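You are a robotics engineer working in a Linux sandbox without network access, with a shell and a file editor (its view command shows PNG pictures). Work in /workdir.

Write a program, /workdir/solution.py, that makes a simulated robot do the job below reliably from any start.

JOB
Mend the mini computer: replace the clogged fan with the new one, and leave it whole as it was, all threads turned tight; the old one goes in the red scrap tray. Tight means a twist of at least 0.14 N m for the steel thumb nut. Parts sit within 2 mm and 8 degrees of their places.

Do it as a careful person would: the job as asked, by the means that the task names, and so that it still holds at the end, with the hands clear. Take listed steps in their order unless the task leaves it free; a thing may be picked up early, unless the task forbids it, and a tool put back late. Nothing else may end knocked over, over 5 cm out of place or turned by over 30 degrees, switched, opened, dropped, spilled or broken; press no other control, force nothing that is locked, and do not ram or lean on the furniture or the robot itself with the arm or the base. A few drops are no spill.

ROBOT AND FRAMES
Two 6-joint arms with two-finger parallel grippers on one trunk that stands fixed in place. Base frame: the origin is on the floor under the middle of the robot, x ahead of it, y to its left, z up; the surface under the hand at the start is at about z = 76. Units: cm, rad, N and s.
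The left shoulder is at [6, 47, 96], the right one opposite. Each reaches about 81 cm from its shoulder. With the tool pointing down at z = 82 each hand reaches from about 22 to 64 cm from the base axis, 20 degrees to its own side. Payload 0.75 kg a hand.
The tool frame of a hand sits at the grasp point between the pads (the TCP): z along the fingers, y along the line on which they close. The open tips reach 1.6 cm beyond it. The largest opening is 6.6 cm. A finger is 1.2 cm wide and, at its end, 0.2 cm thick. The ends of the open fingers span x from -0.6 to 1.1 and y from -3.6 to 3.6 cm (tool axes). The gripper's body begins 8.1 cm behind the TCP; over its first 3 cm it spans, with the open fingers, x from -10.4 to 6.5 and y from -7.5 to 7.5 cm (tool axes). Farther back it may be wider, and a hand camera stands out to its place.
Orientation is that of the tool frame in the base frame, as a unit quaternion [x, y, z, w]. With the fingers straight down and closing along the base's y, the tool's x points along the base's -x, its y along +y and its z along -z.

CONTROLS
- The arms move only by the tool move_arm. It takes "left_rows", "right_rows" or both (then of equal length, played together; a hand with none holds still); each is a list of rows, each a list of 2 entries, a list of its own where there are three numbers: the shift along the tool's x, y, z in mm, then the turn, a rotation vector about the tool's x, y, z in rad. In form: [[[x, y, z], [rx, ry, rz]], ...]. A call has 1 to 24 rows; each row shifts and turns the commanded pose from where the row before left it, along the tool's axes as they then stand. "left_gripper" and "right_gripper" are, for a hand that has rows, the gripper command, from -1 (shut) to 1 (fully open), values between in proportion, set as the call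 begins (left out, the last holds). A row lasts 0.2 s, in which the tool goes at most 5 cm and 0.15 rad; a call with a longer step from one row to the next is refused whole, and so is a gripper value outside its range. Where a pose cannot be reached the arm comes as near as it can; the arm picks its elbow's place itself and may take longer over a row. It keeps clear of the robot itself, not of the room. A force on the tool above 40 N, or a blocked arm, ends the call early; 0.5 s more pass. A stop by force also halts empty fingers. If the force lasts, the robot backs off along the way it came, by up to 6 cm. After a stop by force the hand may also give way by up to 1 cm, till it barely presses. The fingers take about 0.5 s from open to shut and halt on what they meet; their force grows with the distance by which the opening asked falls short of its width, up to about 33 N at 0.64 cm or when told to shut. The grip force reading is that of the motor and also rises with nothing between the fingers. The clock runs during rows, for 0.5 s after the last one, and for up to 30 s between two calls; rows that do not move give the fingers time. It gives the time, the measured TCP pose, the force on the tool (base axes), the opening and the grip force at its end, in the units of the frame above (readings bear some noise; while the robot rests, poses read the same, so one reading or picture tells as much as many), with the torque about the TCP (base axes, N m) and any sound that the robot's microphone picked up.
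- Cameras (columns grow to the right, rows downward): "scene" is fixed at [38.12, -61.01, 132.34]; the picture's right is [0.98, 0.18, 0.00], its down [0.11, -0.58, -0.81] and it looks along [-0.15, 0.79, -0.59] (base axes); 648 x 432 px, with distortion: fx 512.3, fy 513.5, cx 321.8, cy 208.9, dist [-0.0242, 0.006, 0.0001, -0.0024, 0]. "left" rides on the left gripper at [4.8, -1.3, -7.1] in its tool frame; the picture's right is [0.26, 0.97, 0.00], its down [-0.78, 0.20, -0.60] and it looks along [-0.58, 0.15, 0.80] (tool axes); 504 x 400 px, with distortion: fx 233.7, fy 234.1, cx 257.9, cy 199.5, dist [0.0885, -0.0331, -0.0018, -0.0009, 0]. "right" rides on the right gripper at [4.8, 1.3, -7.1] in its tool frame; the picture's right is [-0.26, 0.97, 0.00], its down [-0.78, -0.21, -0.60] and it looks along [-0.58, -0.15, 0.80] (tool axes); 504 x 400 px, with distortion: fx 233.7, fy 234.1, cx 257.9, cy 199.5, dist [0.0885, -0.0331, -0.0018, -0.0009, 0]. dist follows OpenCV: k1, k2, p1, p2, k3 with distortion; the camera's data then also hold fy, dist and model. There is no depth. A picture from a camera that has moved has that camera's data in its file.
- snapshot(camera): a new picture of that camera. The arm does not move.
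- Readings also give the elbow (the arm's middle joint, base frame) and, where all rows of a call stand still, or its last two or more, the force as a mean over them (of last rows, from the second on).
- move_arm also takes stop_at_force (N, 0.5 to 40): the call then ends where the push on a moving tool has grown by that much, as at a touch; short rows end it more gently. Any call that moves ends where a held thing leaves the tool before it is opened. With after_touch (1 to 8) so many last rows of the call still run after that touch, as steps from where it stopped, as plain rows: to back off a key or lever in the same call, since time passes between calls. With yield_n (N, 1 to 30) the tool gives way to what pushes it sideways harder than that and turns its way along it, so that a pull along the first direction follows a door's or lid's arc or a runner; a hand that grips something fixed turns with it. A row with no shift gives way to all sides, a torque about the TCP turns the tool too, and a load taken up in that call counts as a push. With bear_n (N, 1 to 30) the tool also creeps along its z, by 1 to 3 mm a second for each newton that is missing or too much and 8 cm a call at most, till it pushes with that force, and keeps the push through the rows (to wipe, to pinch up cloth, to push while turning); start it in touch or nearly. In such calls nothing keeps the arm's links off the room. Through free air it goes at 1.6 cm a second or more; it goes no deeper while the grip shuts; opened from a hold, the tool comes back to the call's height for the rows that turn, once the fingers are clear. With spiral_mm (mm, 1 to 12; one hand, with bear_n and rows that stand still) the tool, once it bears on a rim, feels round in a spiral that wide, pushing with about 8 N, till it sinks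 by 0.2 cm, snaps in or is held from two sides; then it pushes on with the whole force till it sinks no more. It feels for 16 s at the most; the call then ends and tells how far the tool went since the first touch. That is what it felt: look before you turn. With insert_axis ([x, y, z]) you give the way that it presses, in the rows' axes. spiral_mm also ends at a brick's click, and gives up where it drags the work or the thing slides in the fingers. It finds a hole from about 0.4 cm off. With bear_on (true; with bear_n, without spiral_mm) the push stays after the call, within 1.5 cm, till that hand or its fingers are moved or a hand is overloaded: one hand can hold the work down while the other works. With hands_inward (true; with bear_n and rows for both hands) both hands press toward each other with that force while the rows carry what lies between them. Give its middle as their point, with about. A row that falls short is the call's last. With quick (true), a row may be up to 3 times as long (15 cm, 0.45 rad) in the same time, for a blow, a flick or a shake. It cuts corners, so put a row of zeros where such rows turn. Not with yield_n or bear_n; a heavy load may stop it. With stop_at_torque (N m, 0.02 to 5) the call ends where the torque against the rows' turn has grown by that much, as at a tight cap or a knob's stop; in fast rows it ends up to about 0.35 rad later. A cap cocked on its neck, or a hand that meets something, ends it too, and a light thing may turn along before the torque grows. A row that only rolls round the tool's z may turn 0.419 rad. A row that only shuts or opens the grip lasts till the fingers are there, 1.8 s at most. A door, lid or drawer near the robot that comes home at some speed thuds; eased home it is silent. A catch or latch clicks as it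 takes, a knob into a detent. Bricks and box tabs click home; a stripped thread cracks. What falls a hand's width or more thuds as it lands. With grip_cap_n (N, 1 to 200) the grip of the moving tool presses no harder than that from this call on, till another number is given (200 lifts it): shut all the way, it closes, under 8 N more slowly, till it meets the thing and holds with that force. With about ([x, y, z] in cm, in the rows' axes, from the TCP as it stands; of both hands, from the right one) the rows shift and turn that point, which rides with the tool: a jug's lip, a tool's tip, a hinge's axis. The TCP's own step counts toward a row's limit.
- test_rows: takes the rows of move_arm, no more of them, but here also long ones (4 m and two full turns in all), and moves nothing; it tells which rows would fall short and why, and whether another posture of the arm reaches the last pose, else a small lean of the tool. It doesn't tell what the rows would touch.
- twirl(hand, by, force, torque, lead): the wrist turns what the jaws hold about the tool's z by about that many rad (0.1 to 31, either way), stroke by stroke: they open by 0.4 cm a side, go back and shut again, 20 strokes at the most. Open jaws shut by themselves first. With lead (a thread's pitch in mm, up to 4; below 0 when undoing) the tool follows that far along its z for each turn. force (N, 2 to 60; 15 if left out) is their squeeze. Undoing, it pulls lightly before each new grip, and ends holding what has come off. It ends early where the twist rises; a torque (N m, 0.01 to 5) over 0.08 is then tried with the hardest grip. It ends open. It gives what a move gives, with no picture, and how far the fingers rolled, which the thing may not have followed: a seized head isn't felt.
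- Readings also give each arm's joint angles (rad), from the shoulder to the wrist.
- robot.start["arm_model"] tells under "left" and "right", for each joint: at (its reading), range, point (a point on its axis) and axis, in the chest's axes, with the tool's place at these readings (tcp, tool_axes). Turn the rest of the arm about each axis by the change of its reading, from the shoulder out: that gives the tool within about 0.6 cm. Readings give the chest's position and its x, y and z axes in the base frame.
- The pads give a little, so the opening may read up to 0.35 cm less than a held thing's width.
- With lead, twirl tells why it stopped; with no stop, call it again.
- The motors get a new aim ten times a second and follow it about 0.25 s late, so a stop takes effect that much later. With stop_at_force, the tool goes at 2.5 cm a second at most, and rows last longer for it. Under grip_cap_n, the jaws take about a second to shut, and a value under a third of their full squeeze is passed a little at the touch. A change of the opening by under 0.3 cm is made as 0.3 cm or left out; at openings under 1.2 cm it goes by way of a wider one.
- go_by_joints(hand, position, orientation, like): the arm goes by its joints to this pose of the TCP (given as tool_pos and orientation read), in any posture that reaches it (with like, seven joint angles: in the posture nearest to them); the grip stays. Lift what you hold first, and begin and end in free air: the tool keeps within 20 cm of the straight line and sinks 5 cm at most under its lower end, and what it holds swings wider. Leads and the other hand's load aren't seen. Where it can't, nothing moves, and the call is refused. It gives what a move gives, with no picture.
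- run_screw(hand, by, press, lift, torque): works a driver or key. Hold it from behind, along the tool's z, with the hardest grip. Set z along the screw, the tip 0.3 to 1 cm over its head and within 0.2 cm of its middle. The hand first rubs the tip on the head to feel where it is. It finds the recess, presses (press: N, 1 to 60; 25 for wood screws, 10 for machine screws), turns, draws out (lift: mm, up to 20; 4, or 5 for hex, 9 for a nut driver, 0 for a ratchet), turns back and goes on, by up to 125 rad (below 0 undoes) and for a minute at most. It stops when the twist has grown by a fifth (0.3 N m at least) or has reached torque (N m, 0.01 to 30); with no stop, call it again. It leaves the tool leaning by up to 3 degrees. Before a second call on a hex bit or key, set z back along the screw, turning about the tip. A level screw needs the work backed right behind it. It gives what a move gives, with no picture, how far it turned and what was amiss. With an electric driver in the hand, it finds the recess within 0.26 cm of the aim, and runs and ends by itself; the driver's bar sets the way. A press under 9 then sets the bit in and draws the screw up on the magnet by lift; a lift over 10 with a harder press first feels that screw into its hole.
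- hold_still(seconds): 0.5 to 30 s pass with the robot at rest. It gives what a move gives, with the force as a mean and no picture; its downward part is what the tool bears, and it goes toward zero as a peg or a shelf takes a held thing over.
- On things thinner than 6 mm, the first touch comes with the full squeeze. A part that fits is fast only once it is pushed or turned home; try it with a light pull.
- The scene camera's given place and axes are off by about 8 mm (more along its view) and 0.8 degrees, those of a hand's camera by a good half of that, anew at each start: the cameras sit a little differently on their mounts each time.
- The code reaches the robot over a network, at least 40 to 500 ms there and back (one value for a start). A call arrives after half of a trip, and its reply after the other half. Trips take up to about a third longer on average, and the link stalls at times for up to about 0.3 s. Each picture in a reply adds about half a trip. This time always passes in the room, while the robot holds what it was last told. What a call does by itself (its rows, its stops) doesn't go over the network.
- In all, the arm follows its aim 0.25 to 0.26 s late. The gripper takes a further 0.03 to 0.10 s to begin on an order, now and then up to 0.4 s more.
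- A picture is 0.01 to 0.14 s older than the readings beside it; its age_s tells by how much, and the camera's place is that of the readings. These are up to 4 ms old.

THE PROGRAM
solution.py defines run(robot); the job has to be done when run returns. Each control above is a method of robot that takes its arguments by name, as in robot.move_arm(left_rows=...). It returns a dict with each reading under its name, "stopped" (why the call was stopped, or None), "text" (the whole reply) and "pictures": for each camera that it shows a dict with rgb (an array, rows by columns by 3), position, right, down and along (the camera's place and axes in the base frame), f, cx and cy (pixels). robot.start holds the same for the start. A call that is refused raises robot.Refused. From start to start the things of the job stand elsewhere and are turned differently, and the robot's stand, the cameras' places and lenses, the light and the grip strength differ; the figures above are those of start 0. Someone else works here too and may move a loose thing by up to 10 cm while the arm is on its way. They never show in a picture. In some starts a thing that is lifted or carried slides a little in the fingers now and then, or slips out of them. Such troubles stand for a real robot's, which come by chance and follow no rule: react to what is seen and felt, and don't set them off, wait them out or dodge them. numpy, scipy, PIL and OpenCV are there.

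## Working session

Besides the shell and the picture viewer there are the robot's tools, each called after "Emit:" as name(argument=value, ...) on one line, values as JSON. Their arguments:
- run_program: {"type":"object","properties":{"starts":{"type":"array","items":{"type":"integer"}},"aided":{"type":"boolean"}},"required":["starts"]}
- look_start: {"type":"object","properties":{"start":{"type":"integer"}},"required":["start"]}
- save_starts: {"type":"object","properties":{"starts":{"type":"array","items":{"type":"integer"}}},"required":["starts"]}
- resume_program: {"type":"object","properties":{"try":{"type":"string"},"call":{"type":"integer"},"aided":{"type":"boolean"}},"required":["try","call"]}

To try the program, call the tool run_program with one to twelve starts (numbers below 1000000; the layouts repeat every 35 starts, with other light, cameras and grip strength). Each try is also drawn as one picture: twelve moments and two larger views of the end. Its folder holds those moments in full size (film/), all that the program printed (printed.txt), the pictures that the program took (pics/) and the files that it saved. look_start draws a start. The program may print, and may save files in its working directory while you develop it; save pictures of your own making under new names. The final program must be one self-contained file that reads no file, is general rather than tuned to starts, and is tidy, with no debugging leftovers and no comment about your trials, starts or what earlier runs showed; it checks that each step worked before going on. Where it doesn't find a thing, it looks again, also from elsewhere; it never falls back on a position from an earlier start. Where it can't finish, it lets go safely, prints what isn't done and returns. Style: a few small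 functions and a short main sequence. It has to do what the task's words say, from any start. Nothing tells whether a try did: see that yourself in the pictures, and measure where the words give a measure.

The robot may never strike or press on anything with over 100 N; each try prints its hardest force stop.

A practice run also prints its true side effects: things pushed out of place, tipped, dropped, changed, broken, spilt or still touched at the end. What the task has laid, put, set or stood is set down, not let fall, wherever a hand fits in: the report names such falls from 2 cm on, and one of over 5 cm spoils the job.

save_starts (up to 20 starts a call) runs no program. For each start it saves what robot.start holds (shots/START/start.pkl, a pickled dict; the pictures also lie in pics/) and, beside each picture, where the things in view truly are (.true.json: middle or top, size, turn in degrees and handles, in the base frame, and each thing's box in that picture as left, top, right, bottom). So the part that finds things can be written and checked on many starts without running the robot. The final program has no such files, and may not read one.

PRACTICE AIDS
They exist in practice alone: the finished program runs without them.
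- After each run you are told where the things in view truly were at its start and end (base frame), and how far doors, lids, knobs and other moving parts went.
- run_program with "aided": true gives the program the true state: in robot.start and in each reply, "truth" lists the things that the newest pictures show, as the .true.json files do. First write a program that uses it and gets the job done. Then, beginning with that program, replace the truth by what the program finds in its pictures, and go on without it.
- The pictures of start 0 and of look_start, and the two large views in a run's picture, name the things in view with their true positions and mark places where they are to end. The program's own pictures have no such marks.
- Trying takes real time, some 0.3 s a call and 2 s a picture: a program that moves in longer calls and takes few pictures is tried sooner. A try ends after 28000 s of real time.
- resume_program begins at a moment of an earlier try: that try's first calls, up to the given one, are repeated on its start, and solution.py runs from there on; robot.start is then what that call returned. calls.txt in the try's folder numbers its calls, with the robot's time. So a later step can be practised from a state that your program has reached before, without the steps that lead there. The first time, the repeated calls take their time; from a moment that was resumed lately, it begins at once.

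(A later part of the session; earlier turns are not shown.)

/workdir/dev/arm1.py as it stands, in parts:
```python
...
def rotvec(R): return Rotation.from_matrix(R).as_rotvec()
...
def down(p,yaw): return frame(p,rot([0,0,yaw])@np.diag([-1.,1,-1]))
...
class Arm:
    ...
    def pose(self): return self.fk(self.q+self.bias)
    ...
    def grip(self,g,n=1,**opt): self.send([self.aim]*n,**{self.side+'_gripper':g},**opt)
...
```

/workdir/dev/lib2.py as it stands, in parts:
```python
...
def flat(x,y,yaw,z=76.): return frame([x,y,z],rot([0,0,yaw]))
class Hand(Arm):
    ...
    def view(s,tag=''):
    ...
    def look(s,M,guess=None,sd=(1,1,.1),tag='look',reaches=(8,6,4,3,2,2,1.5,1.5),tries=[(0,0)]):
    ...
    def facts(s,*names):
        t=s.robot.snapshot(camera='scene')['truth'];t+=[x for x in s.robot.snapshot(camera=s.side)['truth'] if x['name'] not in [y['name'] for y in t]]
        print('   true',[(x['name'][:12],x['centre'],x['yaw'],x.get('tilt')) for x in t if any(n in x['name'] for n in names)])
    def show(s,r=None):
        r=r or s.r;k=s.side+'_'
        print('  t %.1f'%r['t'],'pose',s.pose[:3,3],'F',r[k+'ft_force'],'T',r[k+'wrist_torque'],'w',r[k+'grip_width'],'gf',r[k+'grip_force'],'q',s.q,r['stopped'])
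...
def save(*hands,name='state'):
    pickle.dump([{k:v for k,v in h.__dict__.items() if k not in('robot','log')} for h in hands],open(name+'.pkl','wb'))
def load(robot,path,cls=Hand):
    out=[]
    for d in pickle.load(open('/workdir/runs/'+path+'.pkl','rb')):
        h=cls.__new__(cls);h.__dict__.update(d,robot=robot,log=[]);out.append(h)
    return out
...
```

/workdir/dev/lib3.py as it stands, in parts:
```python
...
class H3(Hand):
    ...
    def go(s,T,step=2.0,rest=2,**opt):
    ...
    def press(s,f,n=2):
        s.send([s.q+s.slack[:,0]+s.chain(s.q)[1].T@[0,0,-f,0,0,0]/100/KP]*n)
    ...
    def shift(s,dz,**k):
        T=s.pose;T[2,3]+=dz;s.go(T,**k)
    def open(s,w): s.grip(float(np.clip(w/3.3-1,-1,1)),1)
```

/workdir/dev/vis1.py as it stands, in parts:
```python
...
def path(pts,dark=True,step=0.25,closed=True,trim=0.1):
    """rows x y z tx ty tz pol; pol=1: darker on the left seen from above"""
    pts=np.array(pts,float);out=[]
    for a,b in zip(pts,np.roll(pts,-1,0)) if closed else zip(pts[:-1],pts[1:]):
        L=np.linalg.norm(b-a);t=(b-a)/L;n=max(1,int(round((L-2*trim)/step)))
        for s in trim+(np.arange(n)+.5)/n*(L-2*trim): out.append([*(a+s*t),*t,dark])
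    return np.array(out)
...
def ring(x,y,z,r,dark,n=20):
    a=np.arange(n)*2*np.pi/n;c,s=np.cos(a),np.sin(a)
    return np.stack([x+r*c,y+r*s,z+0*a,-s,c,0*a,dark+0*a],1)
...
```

```bash
cd /workdir; cat dev/lib2.py; cat dev/lib3.py; cat solution.py
```

```text
from vis1 import *
from scipy.linalg import block_diag
def nominal(side):
    s=1 if side=='left' else -1
    R=np.array([[.2562*s,.9666,0],[-.7758,.2055*s,-.5966],[-.5767,.1532*s,.8025]]).T
    return frame([4.8,-1.27*s,-7.06],Rotation.from_matrix(R).as_matrix())
def seg(a,b,n,pol):
    a,b=np.array(a,float),np.array(b,float);d=(b-a)/np.linalg.norm(b-a)
    return np.array([[*(a+(b-a)*u),*d,pol] for u in (np.arange(n)+.5)/n])
def finger_points(w,s,back=3.2,front=.15):
    A,dA=np.array([.874,.218,1.6]),np.array([.201,.43,-1]);B,dB=np.array([-.106,0,1.6]),np.array([-.362,.1,-1])
    P=np.array([A+dA*back,A+dA*front,[.77,0,1.6],[0,0,1.6],B+dB*front,B+dB*back])
    return (P+[0,w/2,0])*[1,s,1]
def fingers(w):
    return np.vstack([seg(P[i],P[i+1],n,s) for s in(-1,1) for P in [finger_points(w,s)] for i,n in((0,14),(2,5),(4,14))])
def flat(x,y,yaw,z=76.): return frame([x,y,z],rot([0,0,yaw]))
class Hand(Arm):
    def __init__(s,robot,side):
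        super().__init__(robot,side)
        s.mount=nominal(side);s.cov=np.diag([.02,.03,.03,.06,.06,.06,1,1,1])**2;s.thing=np.zeros(3);s.qlook=s.q.copy()
        s.band=np.array([[-3,-25,-7,-3,-6,-4],[3,10,9,3,1,4]])/1000.
    def calibrate(s):
        x=np.zeros(6);N=nominal(s.side);sig=[.25,.25,.45,.005,.005,.005]
        v=View(s.snap('finger'));M=fingers(s.width)
        x,sc,_=max((v.fit(M,lambda x:inv(N@twist(x)),sig,np.r_[a,b,0,0,0,0],reaches=(14,10,6,4,3,2,2)) for a in(-.4,.4) for b in(-.4,.4)),key=lambda r:r[1])
        s.mount=N@twist(x);print('mount',x,sc)
    def view(s,tag=''):
        v=View(s.snap(tag));v.mask=np.zeros(v.rgb.shape[:2],np.uint8)
        for k in(-1,1):
            P=finger_points(s.width,k,6.5,0);P=np.vstack([np.linspace(P[0],P[1],8),P[2:4],np.linspace(P[4],P[5],8)])
            uv=v.project(apply(inv(s.mount),P));uv=np.vstack([uv,[uv[-1,0],900],[uv[0,0],900]])
            cv2.fillPoly(v.mask,[np.round(uv).astype(np.int32)],1)
        v.mask=cv2.dilate(v.mask,np.ones((7,7),np.uint8))
        s.log[-1].update(mount=s.mount,bias=s.bias.copy())
        return v
    def look(s,M,guess=None,sd=(1,1,.1),tag='look',reaches=(8,6,4,3,2,2,1.5,1.5),tries=[(0,0)]):
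        v=s.view(tag);P=s.cov.copy()
        if guess is not None: s.thing=np.array(guess,float);P[6:]=0;P[:,6:]=0
        P+=np.diag(np.r_[np.full(6,.001+.03*np.abs(s.q-s.qlook)[:3].max()),sd])**2
        L=np.linalg.cholesky(P);mean=np.r_[s.bias,s.thing]
        def place(x):
            z=mean+L@x
            return inv(s.fk(s.q+z[:6])@s.mount)@flat(*z[6:])
        best=None
        for t in tries:
            x0=np.linalg.solve(L,np.r_[np.zeros(6),rot([0,0,s.thing[2]])[:2,:2]@t,0])
            r=v.fit(M,place,np.ones(9),x0,reaches,v.mask)
            if best is None or r[1]>best[1]: best=r
        x,sc,C=best
        z=mean+L@x;s.bias,s.thing,s.cov=z[:6],z[6:],L@C@L.T;s.qlook=s.q.copy()
        s.log[-1].update(T=place(x),M=M,score=sc)
        print(' look',tag,'score %.2f'%sc,'bias',(s.bias*1000).round(),'thing',s.thing,'rel',(inv(flat(*s.thing))@s.pose)[:3,3])
        return sc
    def roll(s,by,rise=0,rest=1,**opt):
        n=int(abs(by)/.41)+1
        rows=[[[0,0,-rise*10/n],[0,0,-by/n]]]*n+[[[0,0,0],[0,0,0]]]*rest
        s.take(s.robot.move_arm(**{s.side+'_rows':rows},**opt))
        T=s.fk(s.aim)@frame([0,0,-rise]);s.aim=s.ik(T,s.aim);s.aim[5]+=by
    def facts(s,*names):
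        t=s.robot.snapshot(camera='scene')['truth'];t+=[x for x in s.robot.snapshot(camera=s.side)['truth'] if x['name'] not in [y['name'] for y in t]]
        print('   true',[(x['name'][:12],x['centre'],x['yaw'],x.get('tilt')) for x in t if any(n in x['name'] for n in names)])
    def show(s,r=None):
        r=r or s.r;k=s.side+'_'
        print('  t %.1f'%r['t'],'pose',s.pose[:3,3],'F',r[k+'ft_force'],'T',r[k+'wrist_torque'],'w',r[k+'grip_width'],'gf',r[k+'grip_force'],'q',s.q,r['stopped'])
View.at=lambda s,m,uv:m[np.clip(np.round(uv[:,1]).astype(int),0,m.shape[0]-1),np.clip(np.round(uv[:,0]).astype(int),0,m.shape[1]-1)]
def truth(r,name): return [t for t in r['truth'] if t['name']==name and 'centre' in t]
def pose_of(t): return np.array([*t['centre'][:2],np.radians(t['yaw'])])
GRID=[(a,b) for a in np.arange(-1.8,1.9,.6) for b in (-1.2,0,1.2)]
def save(*hands,name='state'):
    pickle.dump([{k:v for k,v in h.__dict__.items() if k not in('robot','log')} for h in hands],open(name+'.pkl','wb'))
def load(robot,path,cls=Hand):
    out=[]
    for d in pickle.load(open('/workdir/runs/'+path+'.pkl','rb')):
        h=cls.__new__(cls);h.__dict__.update(d,robot=robot,log=[]);out.append(h)
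    return out
def tz(a): return round(float(np.dot(a.r[a.side+'_wrist_torque'],a.fk(a.q)[:3,2])),3)
STD={'stopped','t','text','truth','pictures','chest position','chest axes','stops so far'}
def extra(r): return {k:v for k,v in r.items() if k not in STD and not k.startswith(('left','right'))}
from lib2 import *
KP=np.array([100,230,250,60,60,14.])
class H3(Hand):
    def __init__(s,robot,side):
        super().__init__(robot,side)
        s.slack=np.array([[0,3],[-5,15],[1,8],[0,3],[-3,4],[0,4]])/1000.
        s.scov=np.array([np.diag([a,b])**2 for a,b in[(2,1),(8,4),(4,2),(2,1),(3,1.5),(2,1)]])/1e6
    def send(s,aims,**opt):
        rows=[];A=s.fk(s.aim)
        for a in aims:
            B=s.fk(a);D=inv(A)@B;w=rotvec(D[:3,:3])
            pure=np.linalg.norm(D[:3,3])<1e-6 and np.linalg.norm(w[:2])<1e-6
            n=int(max(np.linalg.norm(D[:3,3])/4.5,np.linalg.norm(w)/0.14))+1
            C=A
            for i in range(n):
                N=between(A,B,(i+1)/n);D=inv(C)@N;C=N
                rows.append([(D[:3,3]*10).tolist(),rotvec(D[:3,:3]).tolist()])
            A=B
        s.aim=aims[-1].copy()
        for i in range(0,len(rows),24):
            if s.call(rows[i:i+24],**opt): break
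    def call(s,rows,**opt):
        s.take(s.robot.move_arm(**{s.side+'_rows':rows},**opt))
        odd=[l for l in s.r['text'].split('\n') if not l.startswith(('t:','left','right','chest','stops so','truth'))]
        if odd: print('   !!',odd)
        if s.r['stopped']: s.aim=s.q.copy();s.scov[:,0,0]+=.004**2
        return s.r['stopped']
    def go(s,T,step=2.0,rest=2,**opt):
        A=s.pose
        n=int(max(np.linalg.norm(T[:3,3]-A[:3,3])/step,np.linalg.norm(rotvec(T[:3,:3]@A[:3,:3].T))/0.13))+1
        q=s.q+s.bias;held=s.q.copy();lag=s.aim-s.q;way=np.zeros(6);aims=[]
        for i in range(n):
            q=s.ik(between(A,T,(i+1)/n),q)
            d=q-s.bias-held;mv=np.abs(d)>0.0009
            way[mv]=np.sign(d[mv]);held[mv]+=d[mv]
            lag=np.where(way!=0,s.slack[:,0]+way*s.slack[:,1],lag)
            aims.append(held+lag)
        q0=s.q.copy();edge=aims[-1]
        s.send(aims+[edge]*rest+[held+s.slack[:,0]],**opt)
        if s.r['stopped']: return
        s.scov[:,0,0]+=(.0003+.01*np.abs(s.q-q0)[:3].max())**2;s.scov[:,1,1]+=(.0001+.003*np.abs(s.q-q0)[:3].max())**2
        for j in np.flatnonzero(way*(s.q-q0)>.002):
            h=np.array([1,way[j]]);K=s.scov[j]@h/(h@s.scov[j]@h+.002**2)
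            s.slack[j]+=K*(edge[j]-s.q[j]-h@s.slack[j]);s.scov[j]-=np.outer(K,h@s.scov[j])
        s.moves=getattr(s,'moves',[])+[(q-s.bias-q0,edge-s.q,s.q+s.bias-q,s.pose[:3,3]-T[:3,3],s.slack.copy(),way)]
    def press(s,f,n=2):
        s.send([s.q+s.slack[:,0]+s.chain(s.q)[1].T@[0,0,-f,0,0,0]/100/KP]*n)
    def roll(s,by,rest=1,rate=.41,**opt):
        n=int(abs(by)/rate)+1
        s.aim=s.aim+[0,0,0,0,0,by]
        rows=[[[0,0,0],[0,0,-by/n]]]*n+[[[0,0,0],[0,0,0]]]*rest
        for i in range(0,len(rows),24):
            if s.call(rows[i:i+24],**opt): break
    def shift(s,dz,**k):
        T=s.pose;T[2,3]+=dz;s.go(T,**k)
    def open(s,w): s.grip(float(np.clip(w/3.3-1,-1,1)),1)
import sys
sys.path.insert(0,'/workdir/dev')
from lib3 import *
OPEN=np.vstack([box(0,0,2.5,6.1,2.9,0),box(0,0,2.5,5.85,2.65,1)])
def run(robot):
    L,R=load(robot,'017_start0/state',H3);a=L
    try:
        P=a.pose;U=P.copy();U[2,3]+=2.5
        a.go(U,step=.4);a.facts('clog','case')
        R.shift(1,step=.5);T=R.pose;T[:3,3]+=[-3,-12,6];R.go(T);R.go(down([32,-25,100],0));R.open(6.6)
        a.look(OPEN,sd=(.1,.1,.01),tag='held')
        V=U.copy();V[2,3]+=1;V=V@frame([-3,0,0]);a.go(V);a.look(OPEN,sd=(.02,.02,.002),tag='held')
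        a.go(down([53,13,83],a.thing[2]+np.pi/2));a.go(down([53,13,77.95],a.thing[2]+np.pi/2),step=1);a.open(5);a.shift(6);a.facts('clog','case');a.open(6.6)
        for z,y in((86,np.pi),(83,np.pi),(83,np.pi/2),(82,np.pi/4),(82,-np.pi/2),(82,0),(82,np.pi/2)):
            a.go(down([*a.thing[:2],z],a.thing[2]+y));a.look(OPEN,sd=(.1,.1,.01),tag='empty')
        save(L,R)
    finally:
        pickle.dump([L.log,R.log],open('log.pkl','wb'))
```

```bash
cd /workdir; cat dev/lv.py; cat dev/rect.py; COLS=3 SC=1 python dev/lv.py 019_start0 0 0 1 2 3 4 5 6 7 8; cat shots/0/pics/000_scene.true.json | head -c 2500
```

```text
import sys;sys.path.insert(0,'/workdir/dev')
from vis1 import *
# lv.py run hand idx... ; env SC, CROP, RAW
import os
lg=pickle.load(open(f'runs/{sys.argv[1]}/log.pkl','rb'))[int(sys.argv[2])]
sc=float(os.environ.get('SC',1.5));crop=eval(os.environ.get('CROP','(0,400,0,504)'));cols=int(os.environ.get('COLS',2));gam=float(os.environ.get('GAM',1))
ims=[]
for i in sys.argv[3:]:
    e=lg[int(i)];v=View(e['pic']);v.rgb=(255*(v.rgb/255)**gam).astype(np.uint8)
    im=v.draw(e['M'],e['T'],sc) if 'T' in e and not os.environ.get('RAW') else cv2.resize(v.rgb[...,::-1],None,fx=sc,fy=sc,interpolation=cv2.INTER_CUBIC)
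    im=np.ascontiguousarray(im[int(crop[0]*sc):int(crop[1]*sc),int(crop[2]*sc):int(crop[3]*sc)]);cv2.putText(im,f"{i} {e['tag']} {e.get('score',0):.2f}",(5,18),0,.6,(0,255,255),2);ims.append(im)
while len(ims)%cols: ims.append(0*ims[0])
cv2.imwrite('dev/o.png',np.vstack([np.hstack(ims[i:i+cols]) for i in range(0,len(ims),cols)]))
import sys,os;sys.path.insert(0,'/workdir/dev')
from vis1 import *
# rect.py halfx halfy scale  run:hand:idx:z ...
hx,hy,sc=map(float,sys.argv[1:4]);ims=[]
for a in sys.argv[4:]:
    run,h,i,z=a.split(':');e=pickle.load(open(f'runs/{run}/log.pkl','rb'))[int(h)][int(i)];v=View(e['pic'])
    X,Y=np.meshgrid(np.arange(-hx,hx+1e-6,1/sc),np.arange(hy,-hy-1e-6,-1/sc));uv=v.project(apply(e['T'],np.stack([X,Y,X*0+float(z)],-1))).astype(np.float32)
    im=cv2.remap(v.rgb,uv[...,0],uv[...,1],cv2.INTER_CUBIC);im=np.ascontiguousarray((255*(im/255)**float(os.environ.get('GAM',.6))).astype(np.uint8)[...,::-1])
    for x in range(-int(hx),int(hx)+1):
        for y in range(-int(hy),int(hy)+1): cv2.circle(im,(int(round((x+hx)*sc)),int(round((hy-y)*sc))),1,(0,0,255),-1)
    cv2.putText(im,a,(5,18),0,.6,(0,255,255),2);ims.append(im)
cols=int(os.environ.get('COLS',2))
while len(ims)%cols: ims.append(0*ims[0])
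cv2.imwrite('dev/o.png',np.vstack([np.hstack(ims[i:i+cols]) for i in range(0,len(ims),cols)]))
{"time_s": 0.0, "things": [{"name": "mini computer case", "centre": [44.2, 10.8, 78.1], "size": [12.2, 5.8, 4.2], "yaw": -102.0, "tilt": 0, "foot_top_z": [76.0, 80.3], "box": [407, 205, 456, 254]}, {"name": "vented lid", "centre": [44.2, 10.8, 78.9], "size": [12.2, 5.8, 0.8], "yaw": -102.0, "tilt": 0, "foot_top_z": [78.5, 79.3], "box": [408, 192, 457, 243]}, {"name": "new fan", "centre": [34.3, 5.3, 76.5], "size": [4.0, 4.0, 1.0], "yaw": 152.0, "tilt": 0, "foot_top_z": [76.0, 77.0], "box": [356, 229, 389, 254]}, {"name": "steel thumb nut", "centre": [45.2, 15.5, 80.0], "size": [2.1, 2.1, 1.3], "yaw": -102.0, "tilt": 0, "foot_top_z": [79.3, 80.6], "box": [433, 191, 447, 201]}, {"name": "steel thumb nut", "centre": [43.2, 6.2, 80.0], "size": [2.1, 2.1, 1.3], "yaw": -102.0, "tilt": 0, "foot_top_z": [79.3, 80.6], "box": [421, 221, 435, 233]}, {"name": "clogged fan", "centre": [44.2, 10.8, 77.9], "size": [4.0, 4.0, 1.0], "yaw": -102.0, "tilt": 0, "foot_top_z": [77.4, 78.4]}, {"name": "red scrap tray", "top": [39.0, -14.7, 76.4], "size": [7.6, 9.0], "yaw": -72.0}, {"name": "red scrap tray", "centre": [39.0, -14.7, 77.1], "size": [8.5, 10.0, 2.2], "yaw": -72.0, "tilt": 0, "foot_top_z": [76.0, 78.2], "box": [351, 303, 436, 369]}, {"name": "empty white reel", "centre": [53.5, -9.5, 77.2], "size": [5.0, 5.0, 2.4], "yaw": -70.0, "tilt": 0, "foot_top_z": [76.0, 78.4], "box": [477, 301, 517, 339]}, {"name": "kitchen scale tare button", "centre": [62.4, -2.5, 77.9], "handles": [[62.4, -2.5, 78.1]], "moves": "slides", "axis": [0.0, 0.0, -1.0], "now": -0.0, "shut_open": [0.0, 0.2], "box": [548, 284, 561, 293]}, {"name": "mug", "centre": [63.0, -17.0, 80.7], "size": [11.6, 7.8, 9.5], "yaw": -120.0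, "tilt": 0, "foot_top_z": [76.0, 85.5], "handles": [[60.3, -21.7, 81.5]], "box": [550, 297, 640, 394]}, {"name": "top desk drawer", "centre": [48.5, -1.9, 61.8], "handles": [[27.0, -2.0, 66.0]], "moves": "slides", "axis": [-1.0, 0.0, 0.0], "now": 0.0, "shut_open": [0.0, 36.0], "box": [313, 279, 337, 436]}, {"name": "soldering iron", "centre": [66.1, 34.4, 79.9], "size": [17.3, 1.8, 1.8], "yaw": -90.0, "tilt": 7, "foot_top_z": [78.9, 80.9], "box": [537, 134, 556, 182]}, {"name": "kitchen scale", "centre": [71.0, 3.0, 76.9], "size": [17.0, 22.0, 1.8], "yaw": -90.0, "tilt": 0, "foot_top_z": [76.0, 77.8], "box": [526, 230, 655, 318]}]}
```

View /workdir/dev/o.png

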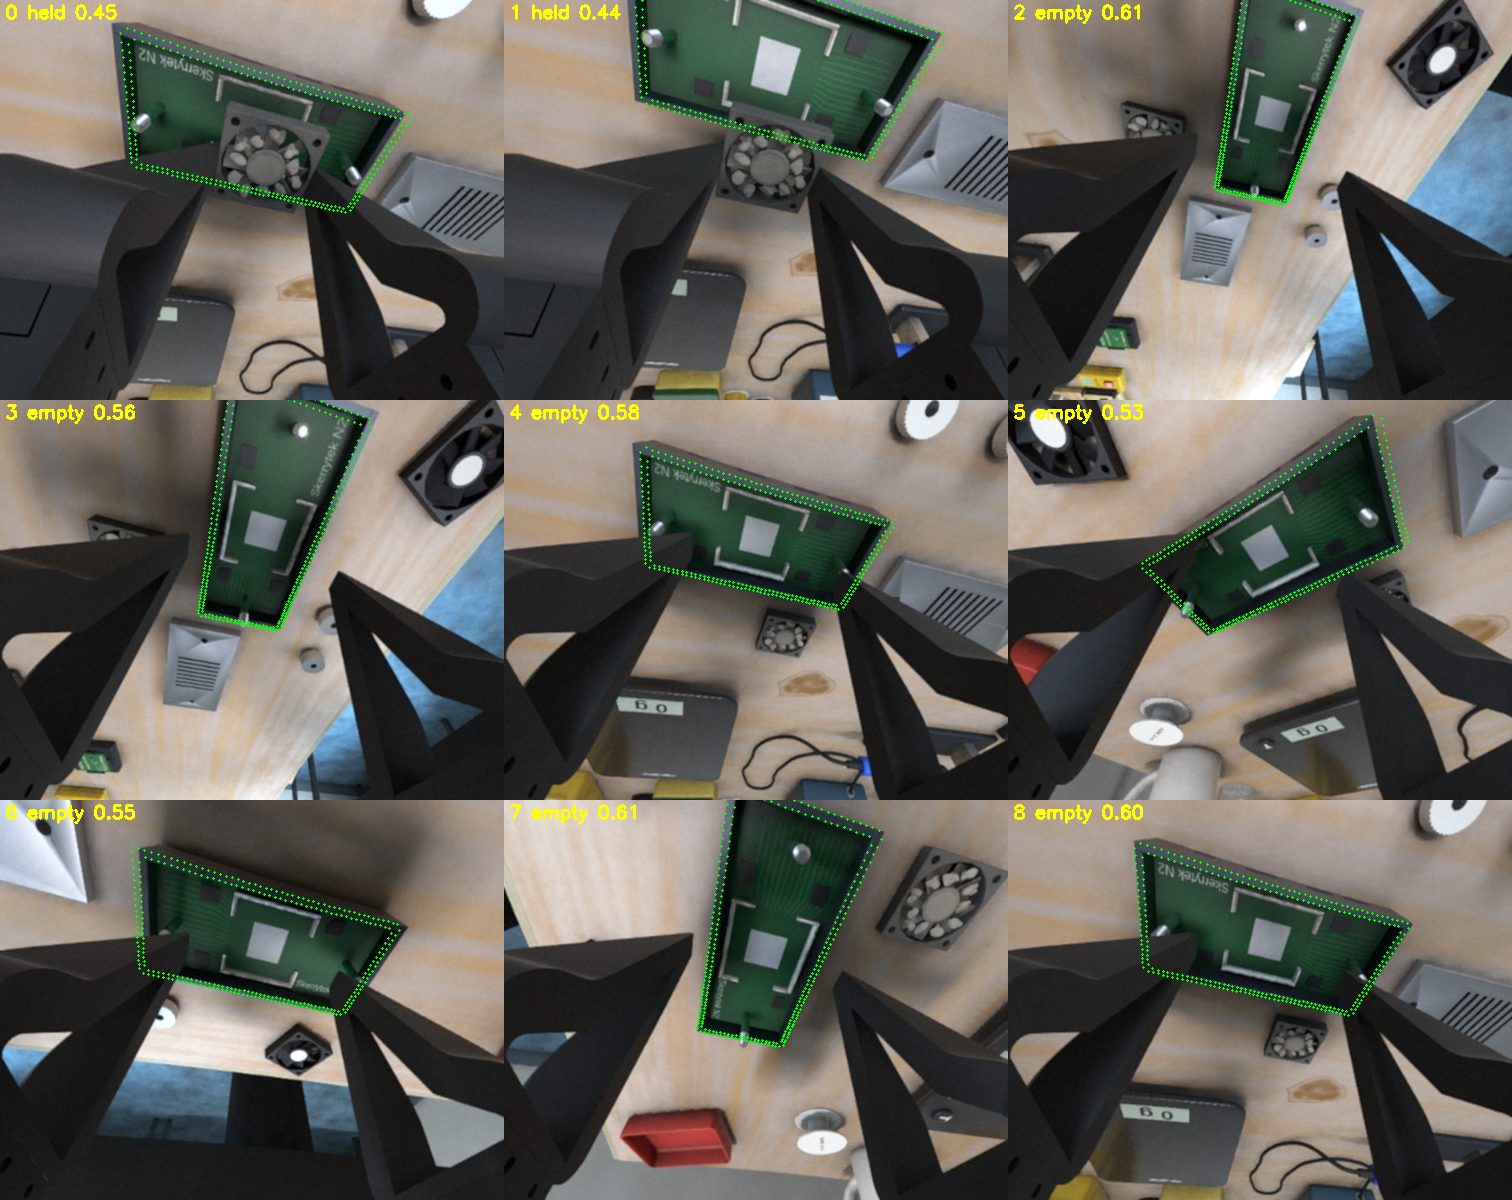

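```bash
cd /workdir; cat > dev/m2.py <<'E'
import cv2,numpy as np,sys,json
ims=[]
for s in range(35):
    im=cv2.imread(f'shots/{s}/pics/000_scene.png');t=json.load(open(f'shots/{s}/pics/000_scene.true.json'))['things']
    b=np.array([x['box'] for x in t if x['name'] in('mini computer case','new fan','red scrap tray') and 'box' in x]);c=((b[:,:2].min(0)+b[:,2:].max(0))/2).astype(int)
    im=cv2.copyMakeBorder(im,200,200,200,200,0);im=im[c[1]+200-105:c[1]+200+105,c[0]+200-115:c[0]+200+115].copy();cv2.putText(im,str(s),(3,14),0,.5,(0,255,255),1);ims.append(im)
cv2.imwrite('dev/o.png',np.vstack([np.hstack(ims[i:i+7]) for i in range(0,35,7)]))
E
python dev/m2.py
```

```text
(no output)
```

View /workdir/dev/o.png

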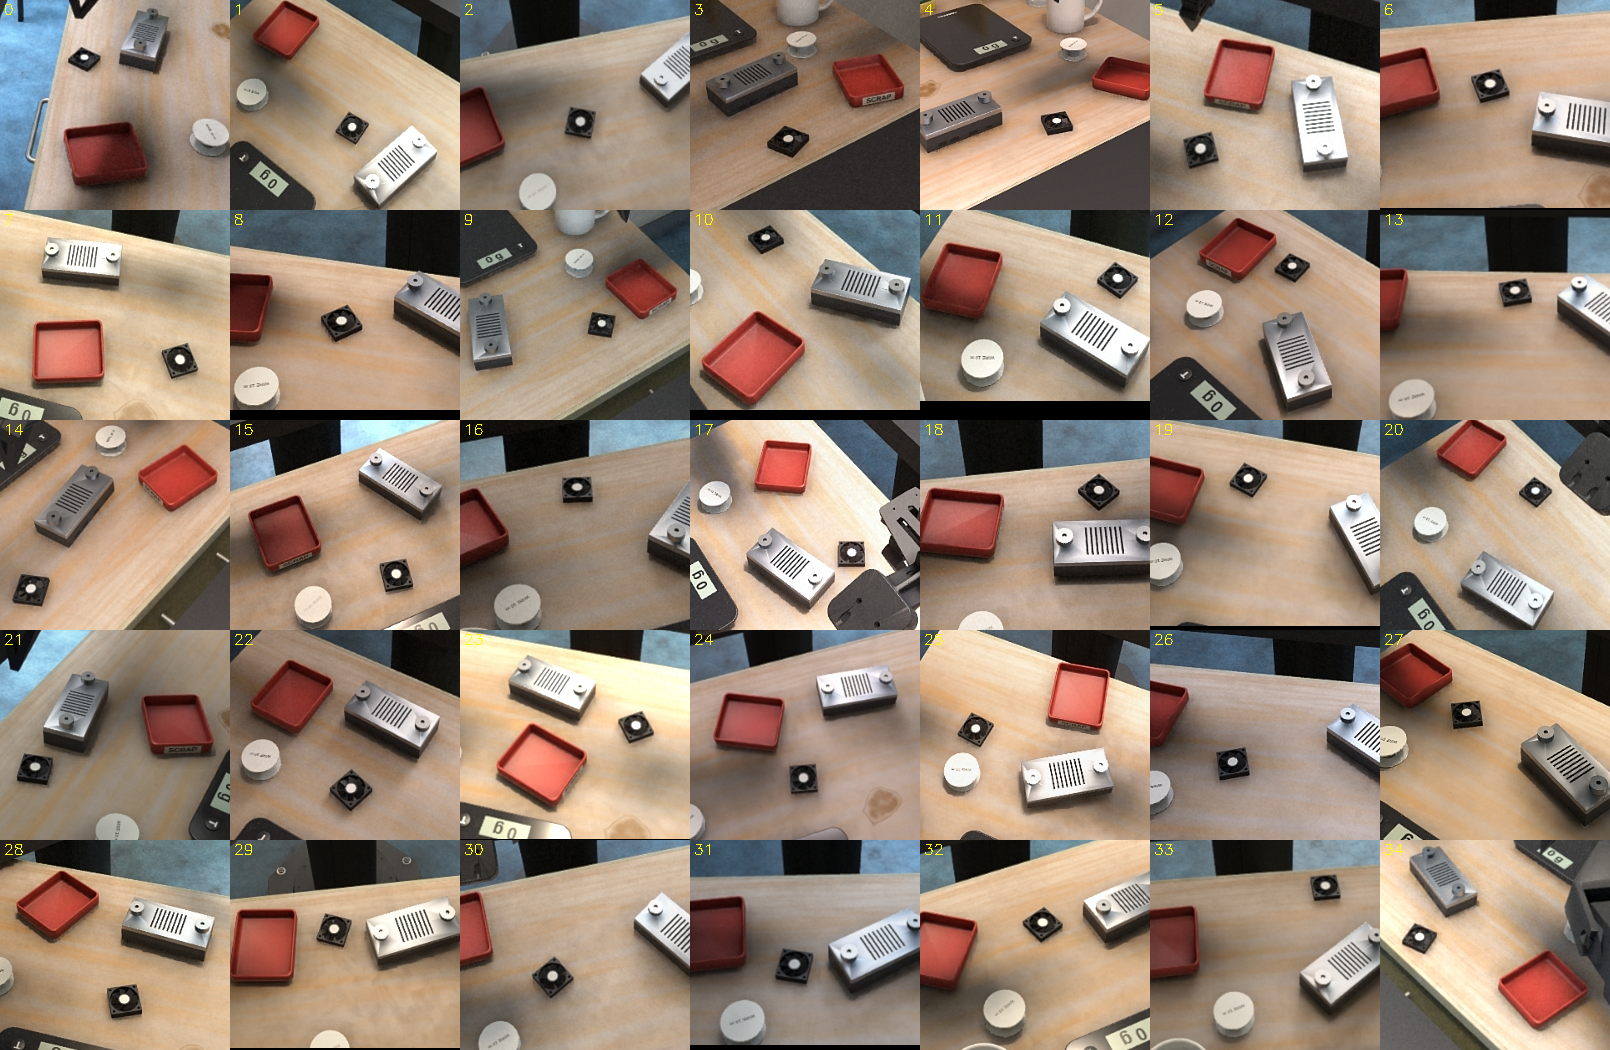

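```bash
cd /workdir; cat > solution.py <<'E'
import sys
sys.path.insert(0,'/workdir/dev')
from lib3 import *
def guide(s):
    return path([(2.28*s,1.1*s,1.7),(2.28*s,2.28*s,1.7),(-2.28*s,2.28*s,1.7),(-2.28*s,1.1*s,1.7),(-2.08*s,1.1*s,1.7),(-2.08*s,2.08*s,1.7),(2.08*s,2.08*s,1.7),(2.08*s,1.1*s,1.7)],-1,trim=.05)
EMPTY=np.vstack([box(0,0,2.5,6.1,2.9,0),box(0,0,1.4,1,1,-1,step=.15),guide(1),guide(-1)])
NEW=np.vstack([box(0,0,1,2,2,1),ring(0,0,1,.65,-1)])
def run(robot):
    L,R=load(robot,'019_start0/state',H3);a=L
    try:
        a.look(EMPTY,sd=(.1,.1,.01),tag='empty');case=a.thing.copy()
        y=case[2]+np.pi/2
        fy=np.radians(152);fy+=np.round((y-fy)/(np.pi/2))*np.pi/2
        a.go(down([35.2,4.6,84],fy));a.look(NEW,[35.2,4.6,fy],sd=(.5,.5,.05),tag='new')
        G=lambda z:flat(*a.thing)@down([.38,0,z],0)
        a.open(5.6);a.go(G(4.5));a.look(NEW,sd=(.02,.02,.01),tag='new')
        a.go(G(3.2),step=.5);a.look(NEW,sd=(.02,.02,.01),tag='new')
        a.go(G(1.95),step=.5);a.look(NEW,sd=(.02,.02,.01),tag='new');a.grip(-1);a.show();a.look(NEW,sd=(.2,.2,.05),tag='grip')
        H=inv(a.pose)@flat(*a.thing);print(H);a.H=H
        a.shift(5.5,step=1);a.view('held');a.facts('new','case')
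        a.go(flat(*case)@flat(0,0,np.pi/2,5)@inv(H));a.look(EMPTY,case,sd=(.3,.3,.02),tag='over');a.facts('new','case')
        for z in(3.4,2.4,2.0):
            a.go(flat(*a.thing)@flat(0,0,np.pi/2,z)@inv(H),step=.5);a.look(EMPTY,sd=(.02,.02,.002),tag='over');a.facts('new','case')
            print('   fan rel',(inv(flat(*a.thing))@a.pose@H)[:3,3],rotvec((inv(flat(*a.thing)@flat(0,0,np.pi/2,0))@a.pose@H)[:3,:3])*57.3)
        save(L,R)
    finally:
        pickle.dump([L.log,R.log],open('log.pkl','wb'))
E
```

```text
(no output)
```

Emit:
resume_program(try="019_start0", call=273, aided=true)

```text
start 0: the program ran to its end; ended at 506 s after 32 calls; force stops 0; side effects: mc fan is still touched; picture: runs/020_start0/film.png
truly, at the start (base frame, cm): mini computer case middle [44.2, 10.8, 78.1], turned -102.0 degrees; vented lid middle [44.2, 10.8, 78.9], turned -102.0 degrees; new fan middle [34.3, 5.3, 76.5], turned 152.0 degrees; steel thumb nut middle [45.2, 15.5, 80.0], turned -102.0 degrees; steel thumb nut middle [43.2, 6.2, 80.0], turned -102.0 degrees; clogged fan middle [44.2, 10.8, 77.9], turned -102.0 degrees; red scrap tray top [39.0, -14.7, 76.4], turned -72.0 degrees; red scrap tray middle [39.0, -14.7, 77.1], turned -72.0 degrees; empty white reel middle [53.5, -9.5, 77.2], turned -70.0 degrees; kitchen scale tare button middle [62.4, -2.5, 77.9], slid to -0.0 (shut 0.0, open 0.2); mug middle [63.0, -17.0, 80.7], turned -120.0 degrees; top desk drawer middle [48.5, -1.9, 61.8], slid to 0.0 (shut 0.0, open 36.0); soldering iron middle [66.1, 34.4, 79.9], turned -90.0 degrees; kitchen scale middle [71.0, 3.0, 76.9], turned -90.0 degrees
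truly, at the end (base frame, cm): mini computer case middle [43.5, 10.0, 78.1], turned -94.0 degrees; vented lid middle [46.8, 25.3, 76.4], turned -94.0 degrees; new fan middle [43.6, 10.1, 78.6], turned 177.0 degrees; steel thumb nut middle [36.6, 21.1, 76.6], turned -177.0 degrees; steel thumb nut middle [36.7, 16.1, 76.6], turned 175.0 degrees; clogged fan middle [51.6, 13.7, 76.5], turned -94.0 degrees; red scrap tray top [39.0, -14.7, 76.4], turned -72.0 degrees; empty white reel middle [53.5, -9.5, 77.2], turned -70.0 degrees; top desk drawer middle [48.5, -1.9, 61.8], slid to 0.0 (shut 0.0, open 36.0); kitchen scale tare button middle [62.4, -2.5, 77.9], slid to -0.0 (shut 0.0, open 0.2); red scrap tray middle [39.0, -14.7, 77.1], turned -72.0 degrees; kitchen scale middle [71.0, 3.0, 76.9], turned -90.0 degrees; soldering iron middle [66.1, 34.4, 79.9], turned -90.0 degrees; mug middle [63.0, -17.0, 80.7], turned -120.0 degrees; soldering iron rest middle [66.0, 36.0, 78.3], turned -90.0 degrees; soldering iron lead middle [77.3, 21.6, 76.6]
truly, parts that move: kitchen scale tare button slides from 0 (shut) to 2 (open) mm: -0 at the start, -0 to -0 on the way, -0 at the end; top desk drawer slides from 0 (shut) to 360 (open) mm: 0 at the start, 0 to 0 on the way, 0 at the end; middle desk drawer slides from 0 (shut) to 360 (open) mm: 0 at the start, 0 to 0 on the way, 0 at the end
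 look empty score 0.62 bias [-18.   4. -11.  74. -44.  74.] thing [44.48  9.53 -1.63] rel [-0.07  0.18  5.93]
 look new score 0.75 bias [-17.   4. -14.  75. -44.  74.] thing [35.17  4.66 -0.49] rel [ 0.17 -0.16  8.02]
 look new score 0.74 bias [-18.   4. -13.  75. -44.  73.] thing [35.18  4.64 -0.49] rel [0.45 0.02 4.68]
 look new score 0.74 bias [-17.   4. -13.  75. -44.  73.] thing [35.18  4.65 -0.49] rel [0.46 0.06 3.32]
 look new score 0.63 bias [-17.   4. -15.  75. -44.  73.] thing [35.18  4.66 -0.49] rel [0.45 0.01 2.01]
  t 483.6 pose [35.61  4.45 77.93] F [4.2, -7.0, 0.4] T [0.16, 0.21, 0.02] w 3.88 gf 33.0 q [ 0.98  0.8   1.3  -0.08  1.1   0.4 ] None
 look grip score 0.67 bias [-17.   4. -15.  75. -44.  73.] thing [35.17  4.69 -0.5 ] rel [0.5  0.   1.93]
[[-1.   -0.   -0.    0.51]
 [-0.    1.    0.   -0.01]
 [ 0.    0.   -1.    1.93]
 [ 0.    0.    0.    1.  ]]
   true [('mini compute', [43.5, 10.0, 78.1], -94.0, 0), ('new fan', [34.4, 5.5, 81.9], 152.0, 0)]
 look over score 0.40 bias [-18.  -0. -12.  74. -44.  74.] thing [44.53  9.46 -1.63] rel [-0.23  0.49  7.08]
   true [('mini compute', [43.5, 10.0, 78.1], -94.0, 0), ('new fan', [43.6, 10.4, 81.4], 177.0, 0)]
 look over score 0.38 bias [-17.   2. -13.  74. -44.  73.] thing [44.52  9.47 -1.63] rel [0.04 0.52 5.28]
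   true [('mini compute', [43.5, 10.0, 78.1], -94.0, 0), ('new fan', [43.6, 10.1, 79.7], 177.0, 0)]
   fan rel [0.04 0.02 3.35] [ 0.08 -0.04  0.18]
 look over score 0.39 bias [-19.   2. -13.  76. -44.  72.] thing [44.52  9.45 -1.63] rel [-0.07  0.56  4.31]
   true [('mini compute', [43.5, 10.0, 78.1], -94.0, 0), ('new fan', [43.6, 10.2, 78.9], 177.0, 0)]
   fan rel [-0.07  0.06  2.38] [ 0.08 -0.1  -0.05]
 look over score 0.41 bias [-19.   4. -13.  73. -43.  73.] thing [44.53  9.45 -1.63] rel [-0.12  0.58  4.01]
   true [('mini compute', [43.5, 10.0, 78.1], -94.0, 0), ('new fan', [43.6, 10.1, 78.6], 177.0, 0)]
   fan rel [-0.13  0.08  2.08] [ 0.25 -0.16  0.06]
```

```bash
cd /workdir; tail -2 runs/020_start0/calls.txt; cat > solution.py <<'E'
import sys
sys.path.insert(0,'/workdir/dev')
from lib3 import *
def guide(s):
    return path([(2.28*s,1.1*s,1.7),(2.28*s,2.28*s,1.7),(-2.28*s,2.28*s,1.7),(-2.28*s,1.1*s,1.7),(-2.08*s,1.1*s,1.7),(-2.08*s,2.08*s,1.7),(2.08*s,2.08*s,1.7),(2.08*s,1.1*s,1.7)],-1,trim=.05)
EMPTY=np.vstack([box(0,0,2.5,6.1,2.9,0),box(0,0,1.4,1,1,-1,step=.15),guide(1),guide(-1)])
NEW=np.vstack([box(0,0,1,2,2,1),ring(0,0,1,.65,-1)])
def run(robot):
    L,R=load(robot,'020_start0/state',H3);a=L;H=a.H
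    try:
        a.go(flat(*a.thing)@flat(0,0,np.pi/2,1.55)@inv(H),step=.3)
        for f in(0,2,4,6,9,12,15,18,22,26):
            if f: a.press(f)
            a.view('p%d'%f);a.facts('new','case');print(f,'   fan rel',(inv(flat(*a.thing))@a.pose@H)[:3,3],a.r['left_ft_force'],a.width)
        a.press(2);a.open(4.9);a.shift(5);a.open(6.6);a.look(EMPTY,sd=(.1,.1,.01));a.facts('new','case')
        save(L,R)
    finally:
        pickle.dump([L.log,R.log],open('log.pkl','wb'))
E
```

```text
304 505.0 s snapshot
305 505.7 s snapshot
```

Emit:
resume_program(try="020_start0", call=305, aided=true)

```text
start 0: the program ran to its end; ended at 548 s after 47 calls; force stops 0; side effects: none; picture: runs/021_start0/film.png
truly, at the start (base frame, cm): mini computer case middle [44.2, 10.8, 78.1], turned -102.0 degrees; vented lid middle [44.2, 10.8, 78.9], turned -102.0 degrees; new fan middle [34.3, 5.3, 76.5], turned 152.0 degrees; steel thumb nut middle [45.2, 15.5, 80.0], turned -102.0 degrees; steel thumb nut middle [43.2, 6.2, 80.0], turned -102.0 degrees; clogged fan middle [44.2, 10.8, 77.9], turned -102.0 degrees; red scrap tray top [39.0, -14.7, 76.4], turned -72.0 degrees; red scrap tray middle [39.0, -14.7, 77.1], turned -72.0 degrees; empty white reel middle [53.5, -9.5, 77.2], turned -70.0 degrees; kitchen scale tare button middle [62.4, -2.5, 77.9], slid to -0.0 (shut 0.0, open 0.2); mug middle [63.0, -17.0, 80.7], turned -120.0 degrees; top desk drawer middle [48.5, -1.9, 61.8], slid to 0.0 (shut 0.0, open 36.0); soldering iron middle [66.1, 34.4, 79.9], turned -90.0 degrees; kitchen scale middle [71.0, 3.0, 76.9], turned -90.0 degrees
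truly, at the end (base frame, cm): mini computer case middle [43.6, 10.1, 78.1], turned -94.0 degrees; vented lid middle [46.8, 25.3, 76.4], turned -94.0 degrees; new fan middle [43.6, 10.1, 77.9], turned 176.0 degrees; steel thumb nut middle [36.6, 21.1, 76.6], turned -177.0 degrees; steel thumb nut middle [36.7, 16.1, 76.6], turned 175.0 degrees; clogged fan middle [51.6, 13.7, 76.5], turned -94.0 degrees; red scrap tray top [39.0, -14.7, 76.4], turned -72.0 degrees; empty white reel middle [53.5, -9.5, 77.2], turned -70.0 degrees; kitchen scale tare button middle [62.4, -2.5, 77.9], slid to -0.0 (shut 0.0, open 0.2); top desk drawer middle [48.5, -1.9, 61.8], slid to 0.0 (shut 0.0, open 36.0); red scrap tray middle [39.0, -14.7, 77.1], turned -72.0 degrees; kitchen scale middle [71.0, 3.0, 76.9], turned -90.0 degrees; soldering iron middle [66.1, 34.4, 79.9], turned -90.0 degrees; mug middle [63.0, -17.0, 80.7], turned -120.0 degrees; soldering iron rest middle [66.0, 36.0, 78.3], turned -90.0 degrees; soldering iron lead middle [77.3, 21.6, 76.6]
truly, parts that move: kitchen scale tare button slides from 0 (shut) to 2 (open) mm: -0 at the start, -0 to -0 on the way, -0 at the end; top desk drawer slides from 0 (shut) to 360 (open) mm: 0 at the start, 0 to 0 on the way, 0 at the end; middle desk drawer slides from 0 (shut) to 360 (open) mm: 0 at the start, 0 to 0 on the way, 0 at the end
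   true [('mini compute', [43.6, 10.1, 78.1], -94.0, 0), ('new fan', [43.6, 10.1, 78.1], 177.0, 0)]
0    fan rel [-0.06  0.07  1.58] [-5.1, 5.0, -0.5] 3.88
   true [('mini compute', [43.6, 10.1, 78.1], -94.0, 0), ('new fan', [43.6, 10.0, 78.1], 176.0, 0)]
2    fan rel [-0.04  0.09  1.58] [5.9, -6.1, 2.8] 3.88
   true [('mini compute', [43.6, 10.1, 78.1], -94.0, 0), ('new fan', [43.6, 10.0, 78.1], 176.0, 0)]
4    fan rel [0.01 0.1  1.58] [-1.0, 2.0, 0.5] 3.88
   true [('mini compute', [43.6, 10.1, 78.1], -94.0, 0), ('new fan', [43.6, 10.0, 78.0], 176.0, 0)]
6    fan rel [0.02 0.11 1.53] [2.5, -1.8, 5.0] 3.88
   true [('mini compute', [43.6, 10.1, 78.1], -94.0, 0), ('new fan', [43.6, 10.0, 78.0], 176.0, 0)]
9    fan rel [0.03 0.07 1.58] [2.8, -3.7, 9.5] 3.88
   true [('mini compute', [43.6, 10.1, 78.1], -94.0, 0), ('new fan', [43.6, 10.0, 78.0], 176.0, 0)]
12    fan rel [-0.    0.12  1.53] [6.5, -6.6, 13.0] 3.88
   true [('mini compute', [43.6, 10.1, 78.1], -94.0, 0), ('new fan', [43.6, 10.0, 78.0], 176.0, 0)]
15    fan rel [-0.03  0.13  1.53] [6.9, -6.4, 15.9] 3.88
   true [('mini compute', [43.6, 10.1, 78.1], -94.0, 0), ('new fan', [43.6, 10.1, 77.9], 176.0, 0)]
18    fan rel [-0.03  0.08  1.53] [4.0, -5.0, 17.7] 3.88
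   true [('mini compute', [43.6, 10.1, 78.1], -94.0, 0), ('new fan', [43.6, 10.1, 77.9], 176.0, 0)]
22    fan rel [0.01 0.09 1.57] [4.7, -3.2, 20.7] 3.88
   true [('mini compute', [43.6, 10.1, 78.1], -94.0, 0), ('new fan', [43.6, 10.1, 77.9], 176.0, 0)]
26    fan rel [-0.1   0.09  1.4 ] [8.7, -7.2, 26.0] 3.88
 look look score 0.63 bias [-18.   5. -12.  74. -44.  73.] thing [44.53  9.47 -1.63] rel [-0.12  0.45  7.8 ]
   true [('mini compute', [43.6, 10.1, 78.1], -94.0, 0), ('new fan', [43.6, 10.1, 77.9], 176.0, 0)]
```

```bash
cd /workdir; RAW=1 GAM=.7 COLS=3 SC=2 CROP="(0,260,100,400)" python dev/lv.py 021_start0 0 0 4 6 7 9 10; python - <<'E'
import pickle
lg=pickle.load(open('/workdir/runs/021_start0/log.pkl','rb'))[0]
print(lg[7]['r']['text'])
E
```

```text
t: 531.0
left_tool_pos: [44.51, 10.51, 79.41]
left_orientation: [0.09, 0.995, 0.041, 0.006]
left_ft_force: [4.0, -5.0, 17.7]
left_wrist_torque: [0.05, 0.22, 0.02]
left_grip_width: 3.88
left_grip_force: 32.7
left_joint angles: [0.785, 0.848, 0.0, 1.136, -0.077, 1.203, 0.634]
left_elbow: [24.71, 28.3, 111.42]
right_tool_pos: [30.97, -22.84, 100.33]
right_orientation: [-0.021, 0.999, 0.027, -0.004]
right_ft_force: [-0.3, 0.1, -0.4]
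right_wrist_torque: [-0.01, 0.01, 0.01]
right_grip_width: 6.61
right_grip_force: 0.2
right_joint angles: [0.744, -0.04, 0.0, 1.81, 0.047, 1.344, 0.691]
right_elbow: [9.48, -43.82, 126.2]
left joints allow a turn about the tool's z of: [3.665, -2.443]
chest position: [-0.01, 0.01, 96.0]
chest axes: [[1.0, 0.0, 0.0003], [0.0, 1.0, 0.0], [-0.0003, 0.0, 1.0]]
```

View /workdir/dev/o.png

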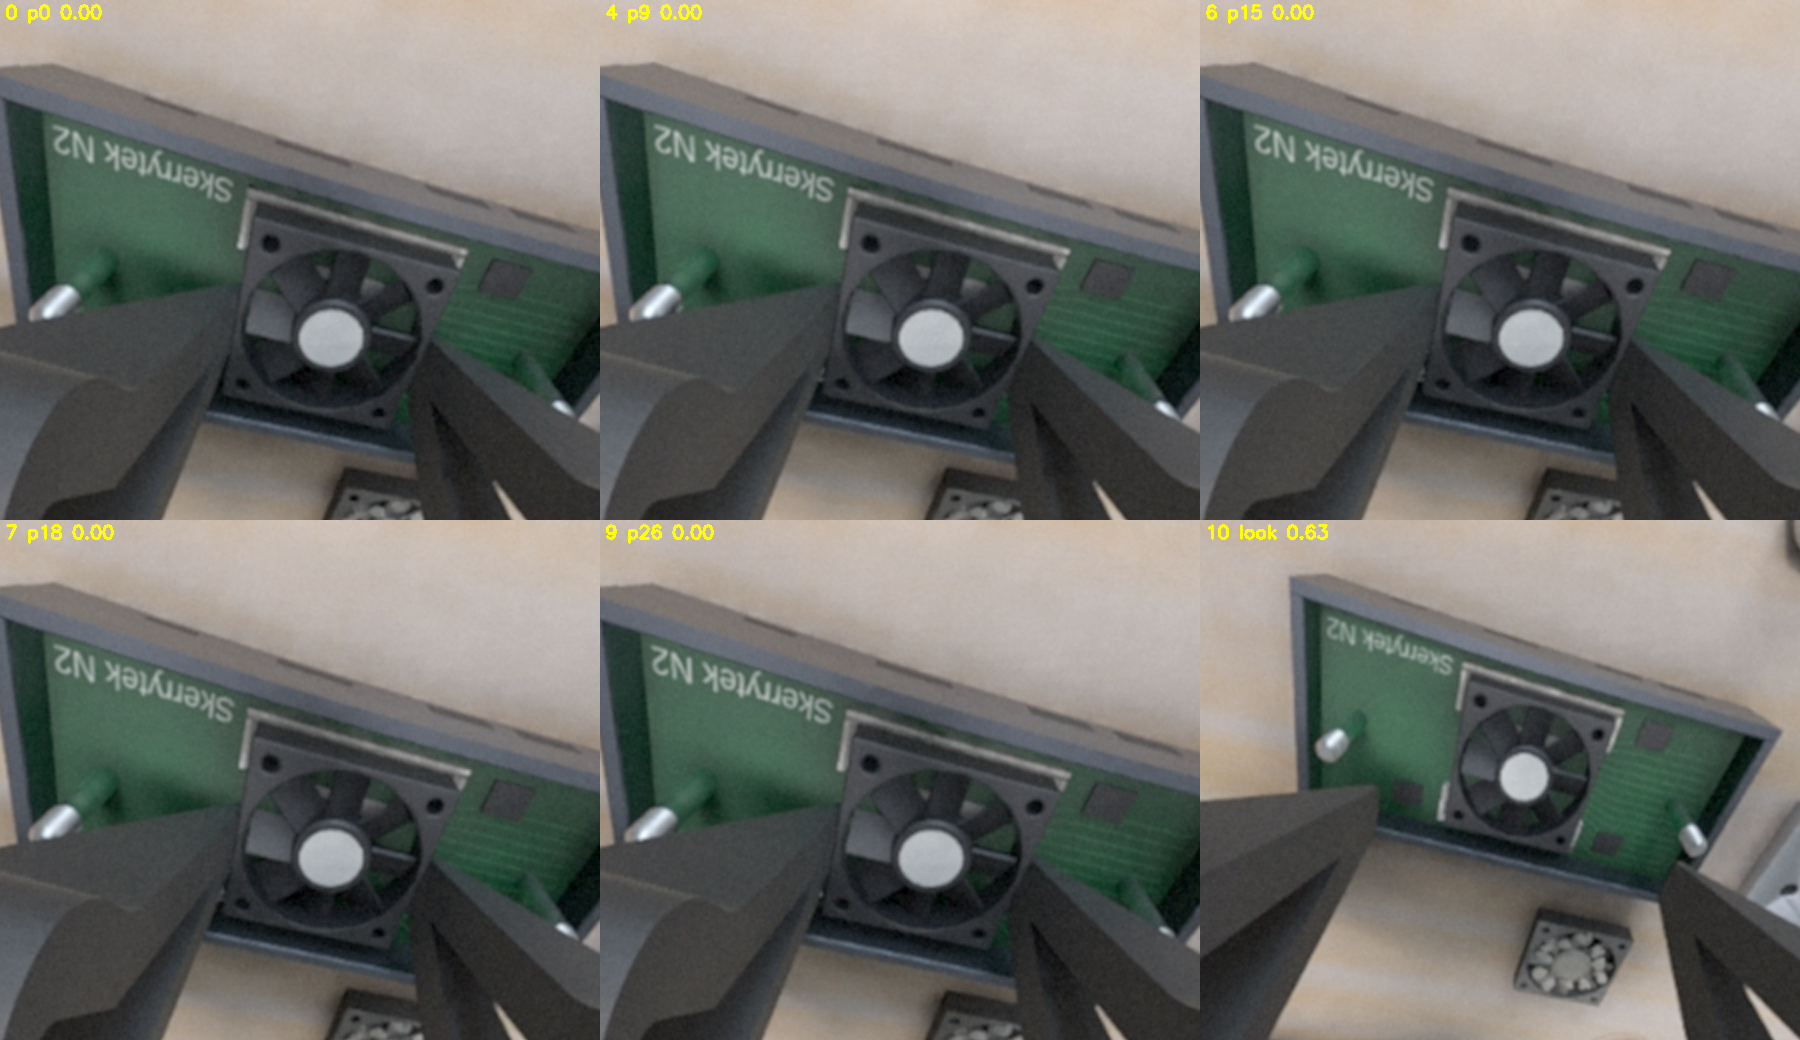

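```bash
cd /workdir; python - <<'E'
s=open('solution.py').read()
a=s.index("        for f in(0,2");b=s.index("        save(L,R)")
s=s[:a]+"""        for f in(0,5,10,15,20,25):
            if f: a.press(f);a.press(f)
            print(f,a.r['left_ft_force']);a.facts('new','case')
            a.press(0);a.shift(.7,step=.2);a.facts('new','case');a.view('up%d'%f)
            a.go(flat(*a.thing)@flat(0,0,np.pi/2,1.55)@inv(H),step=.3)
"""+s[b:]
open('solution.py','w').write(s)
E
```

```text
(no output)
```

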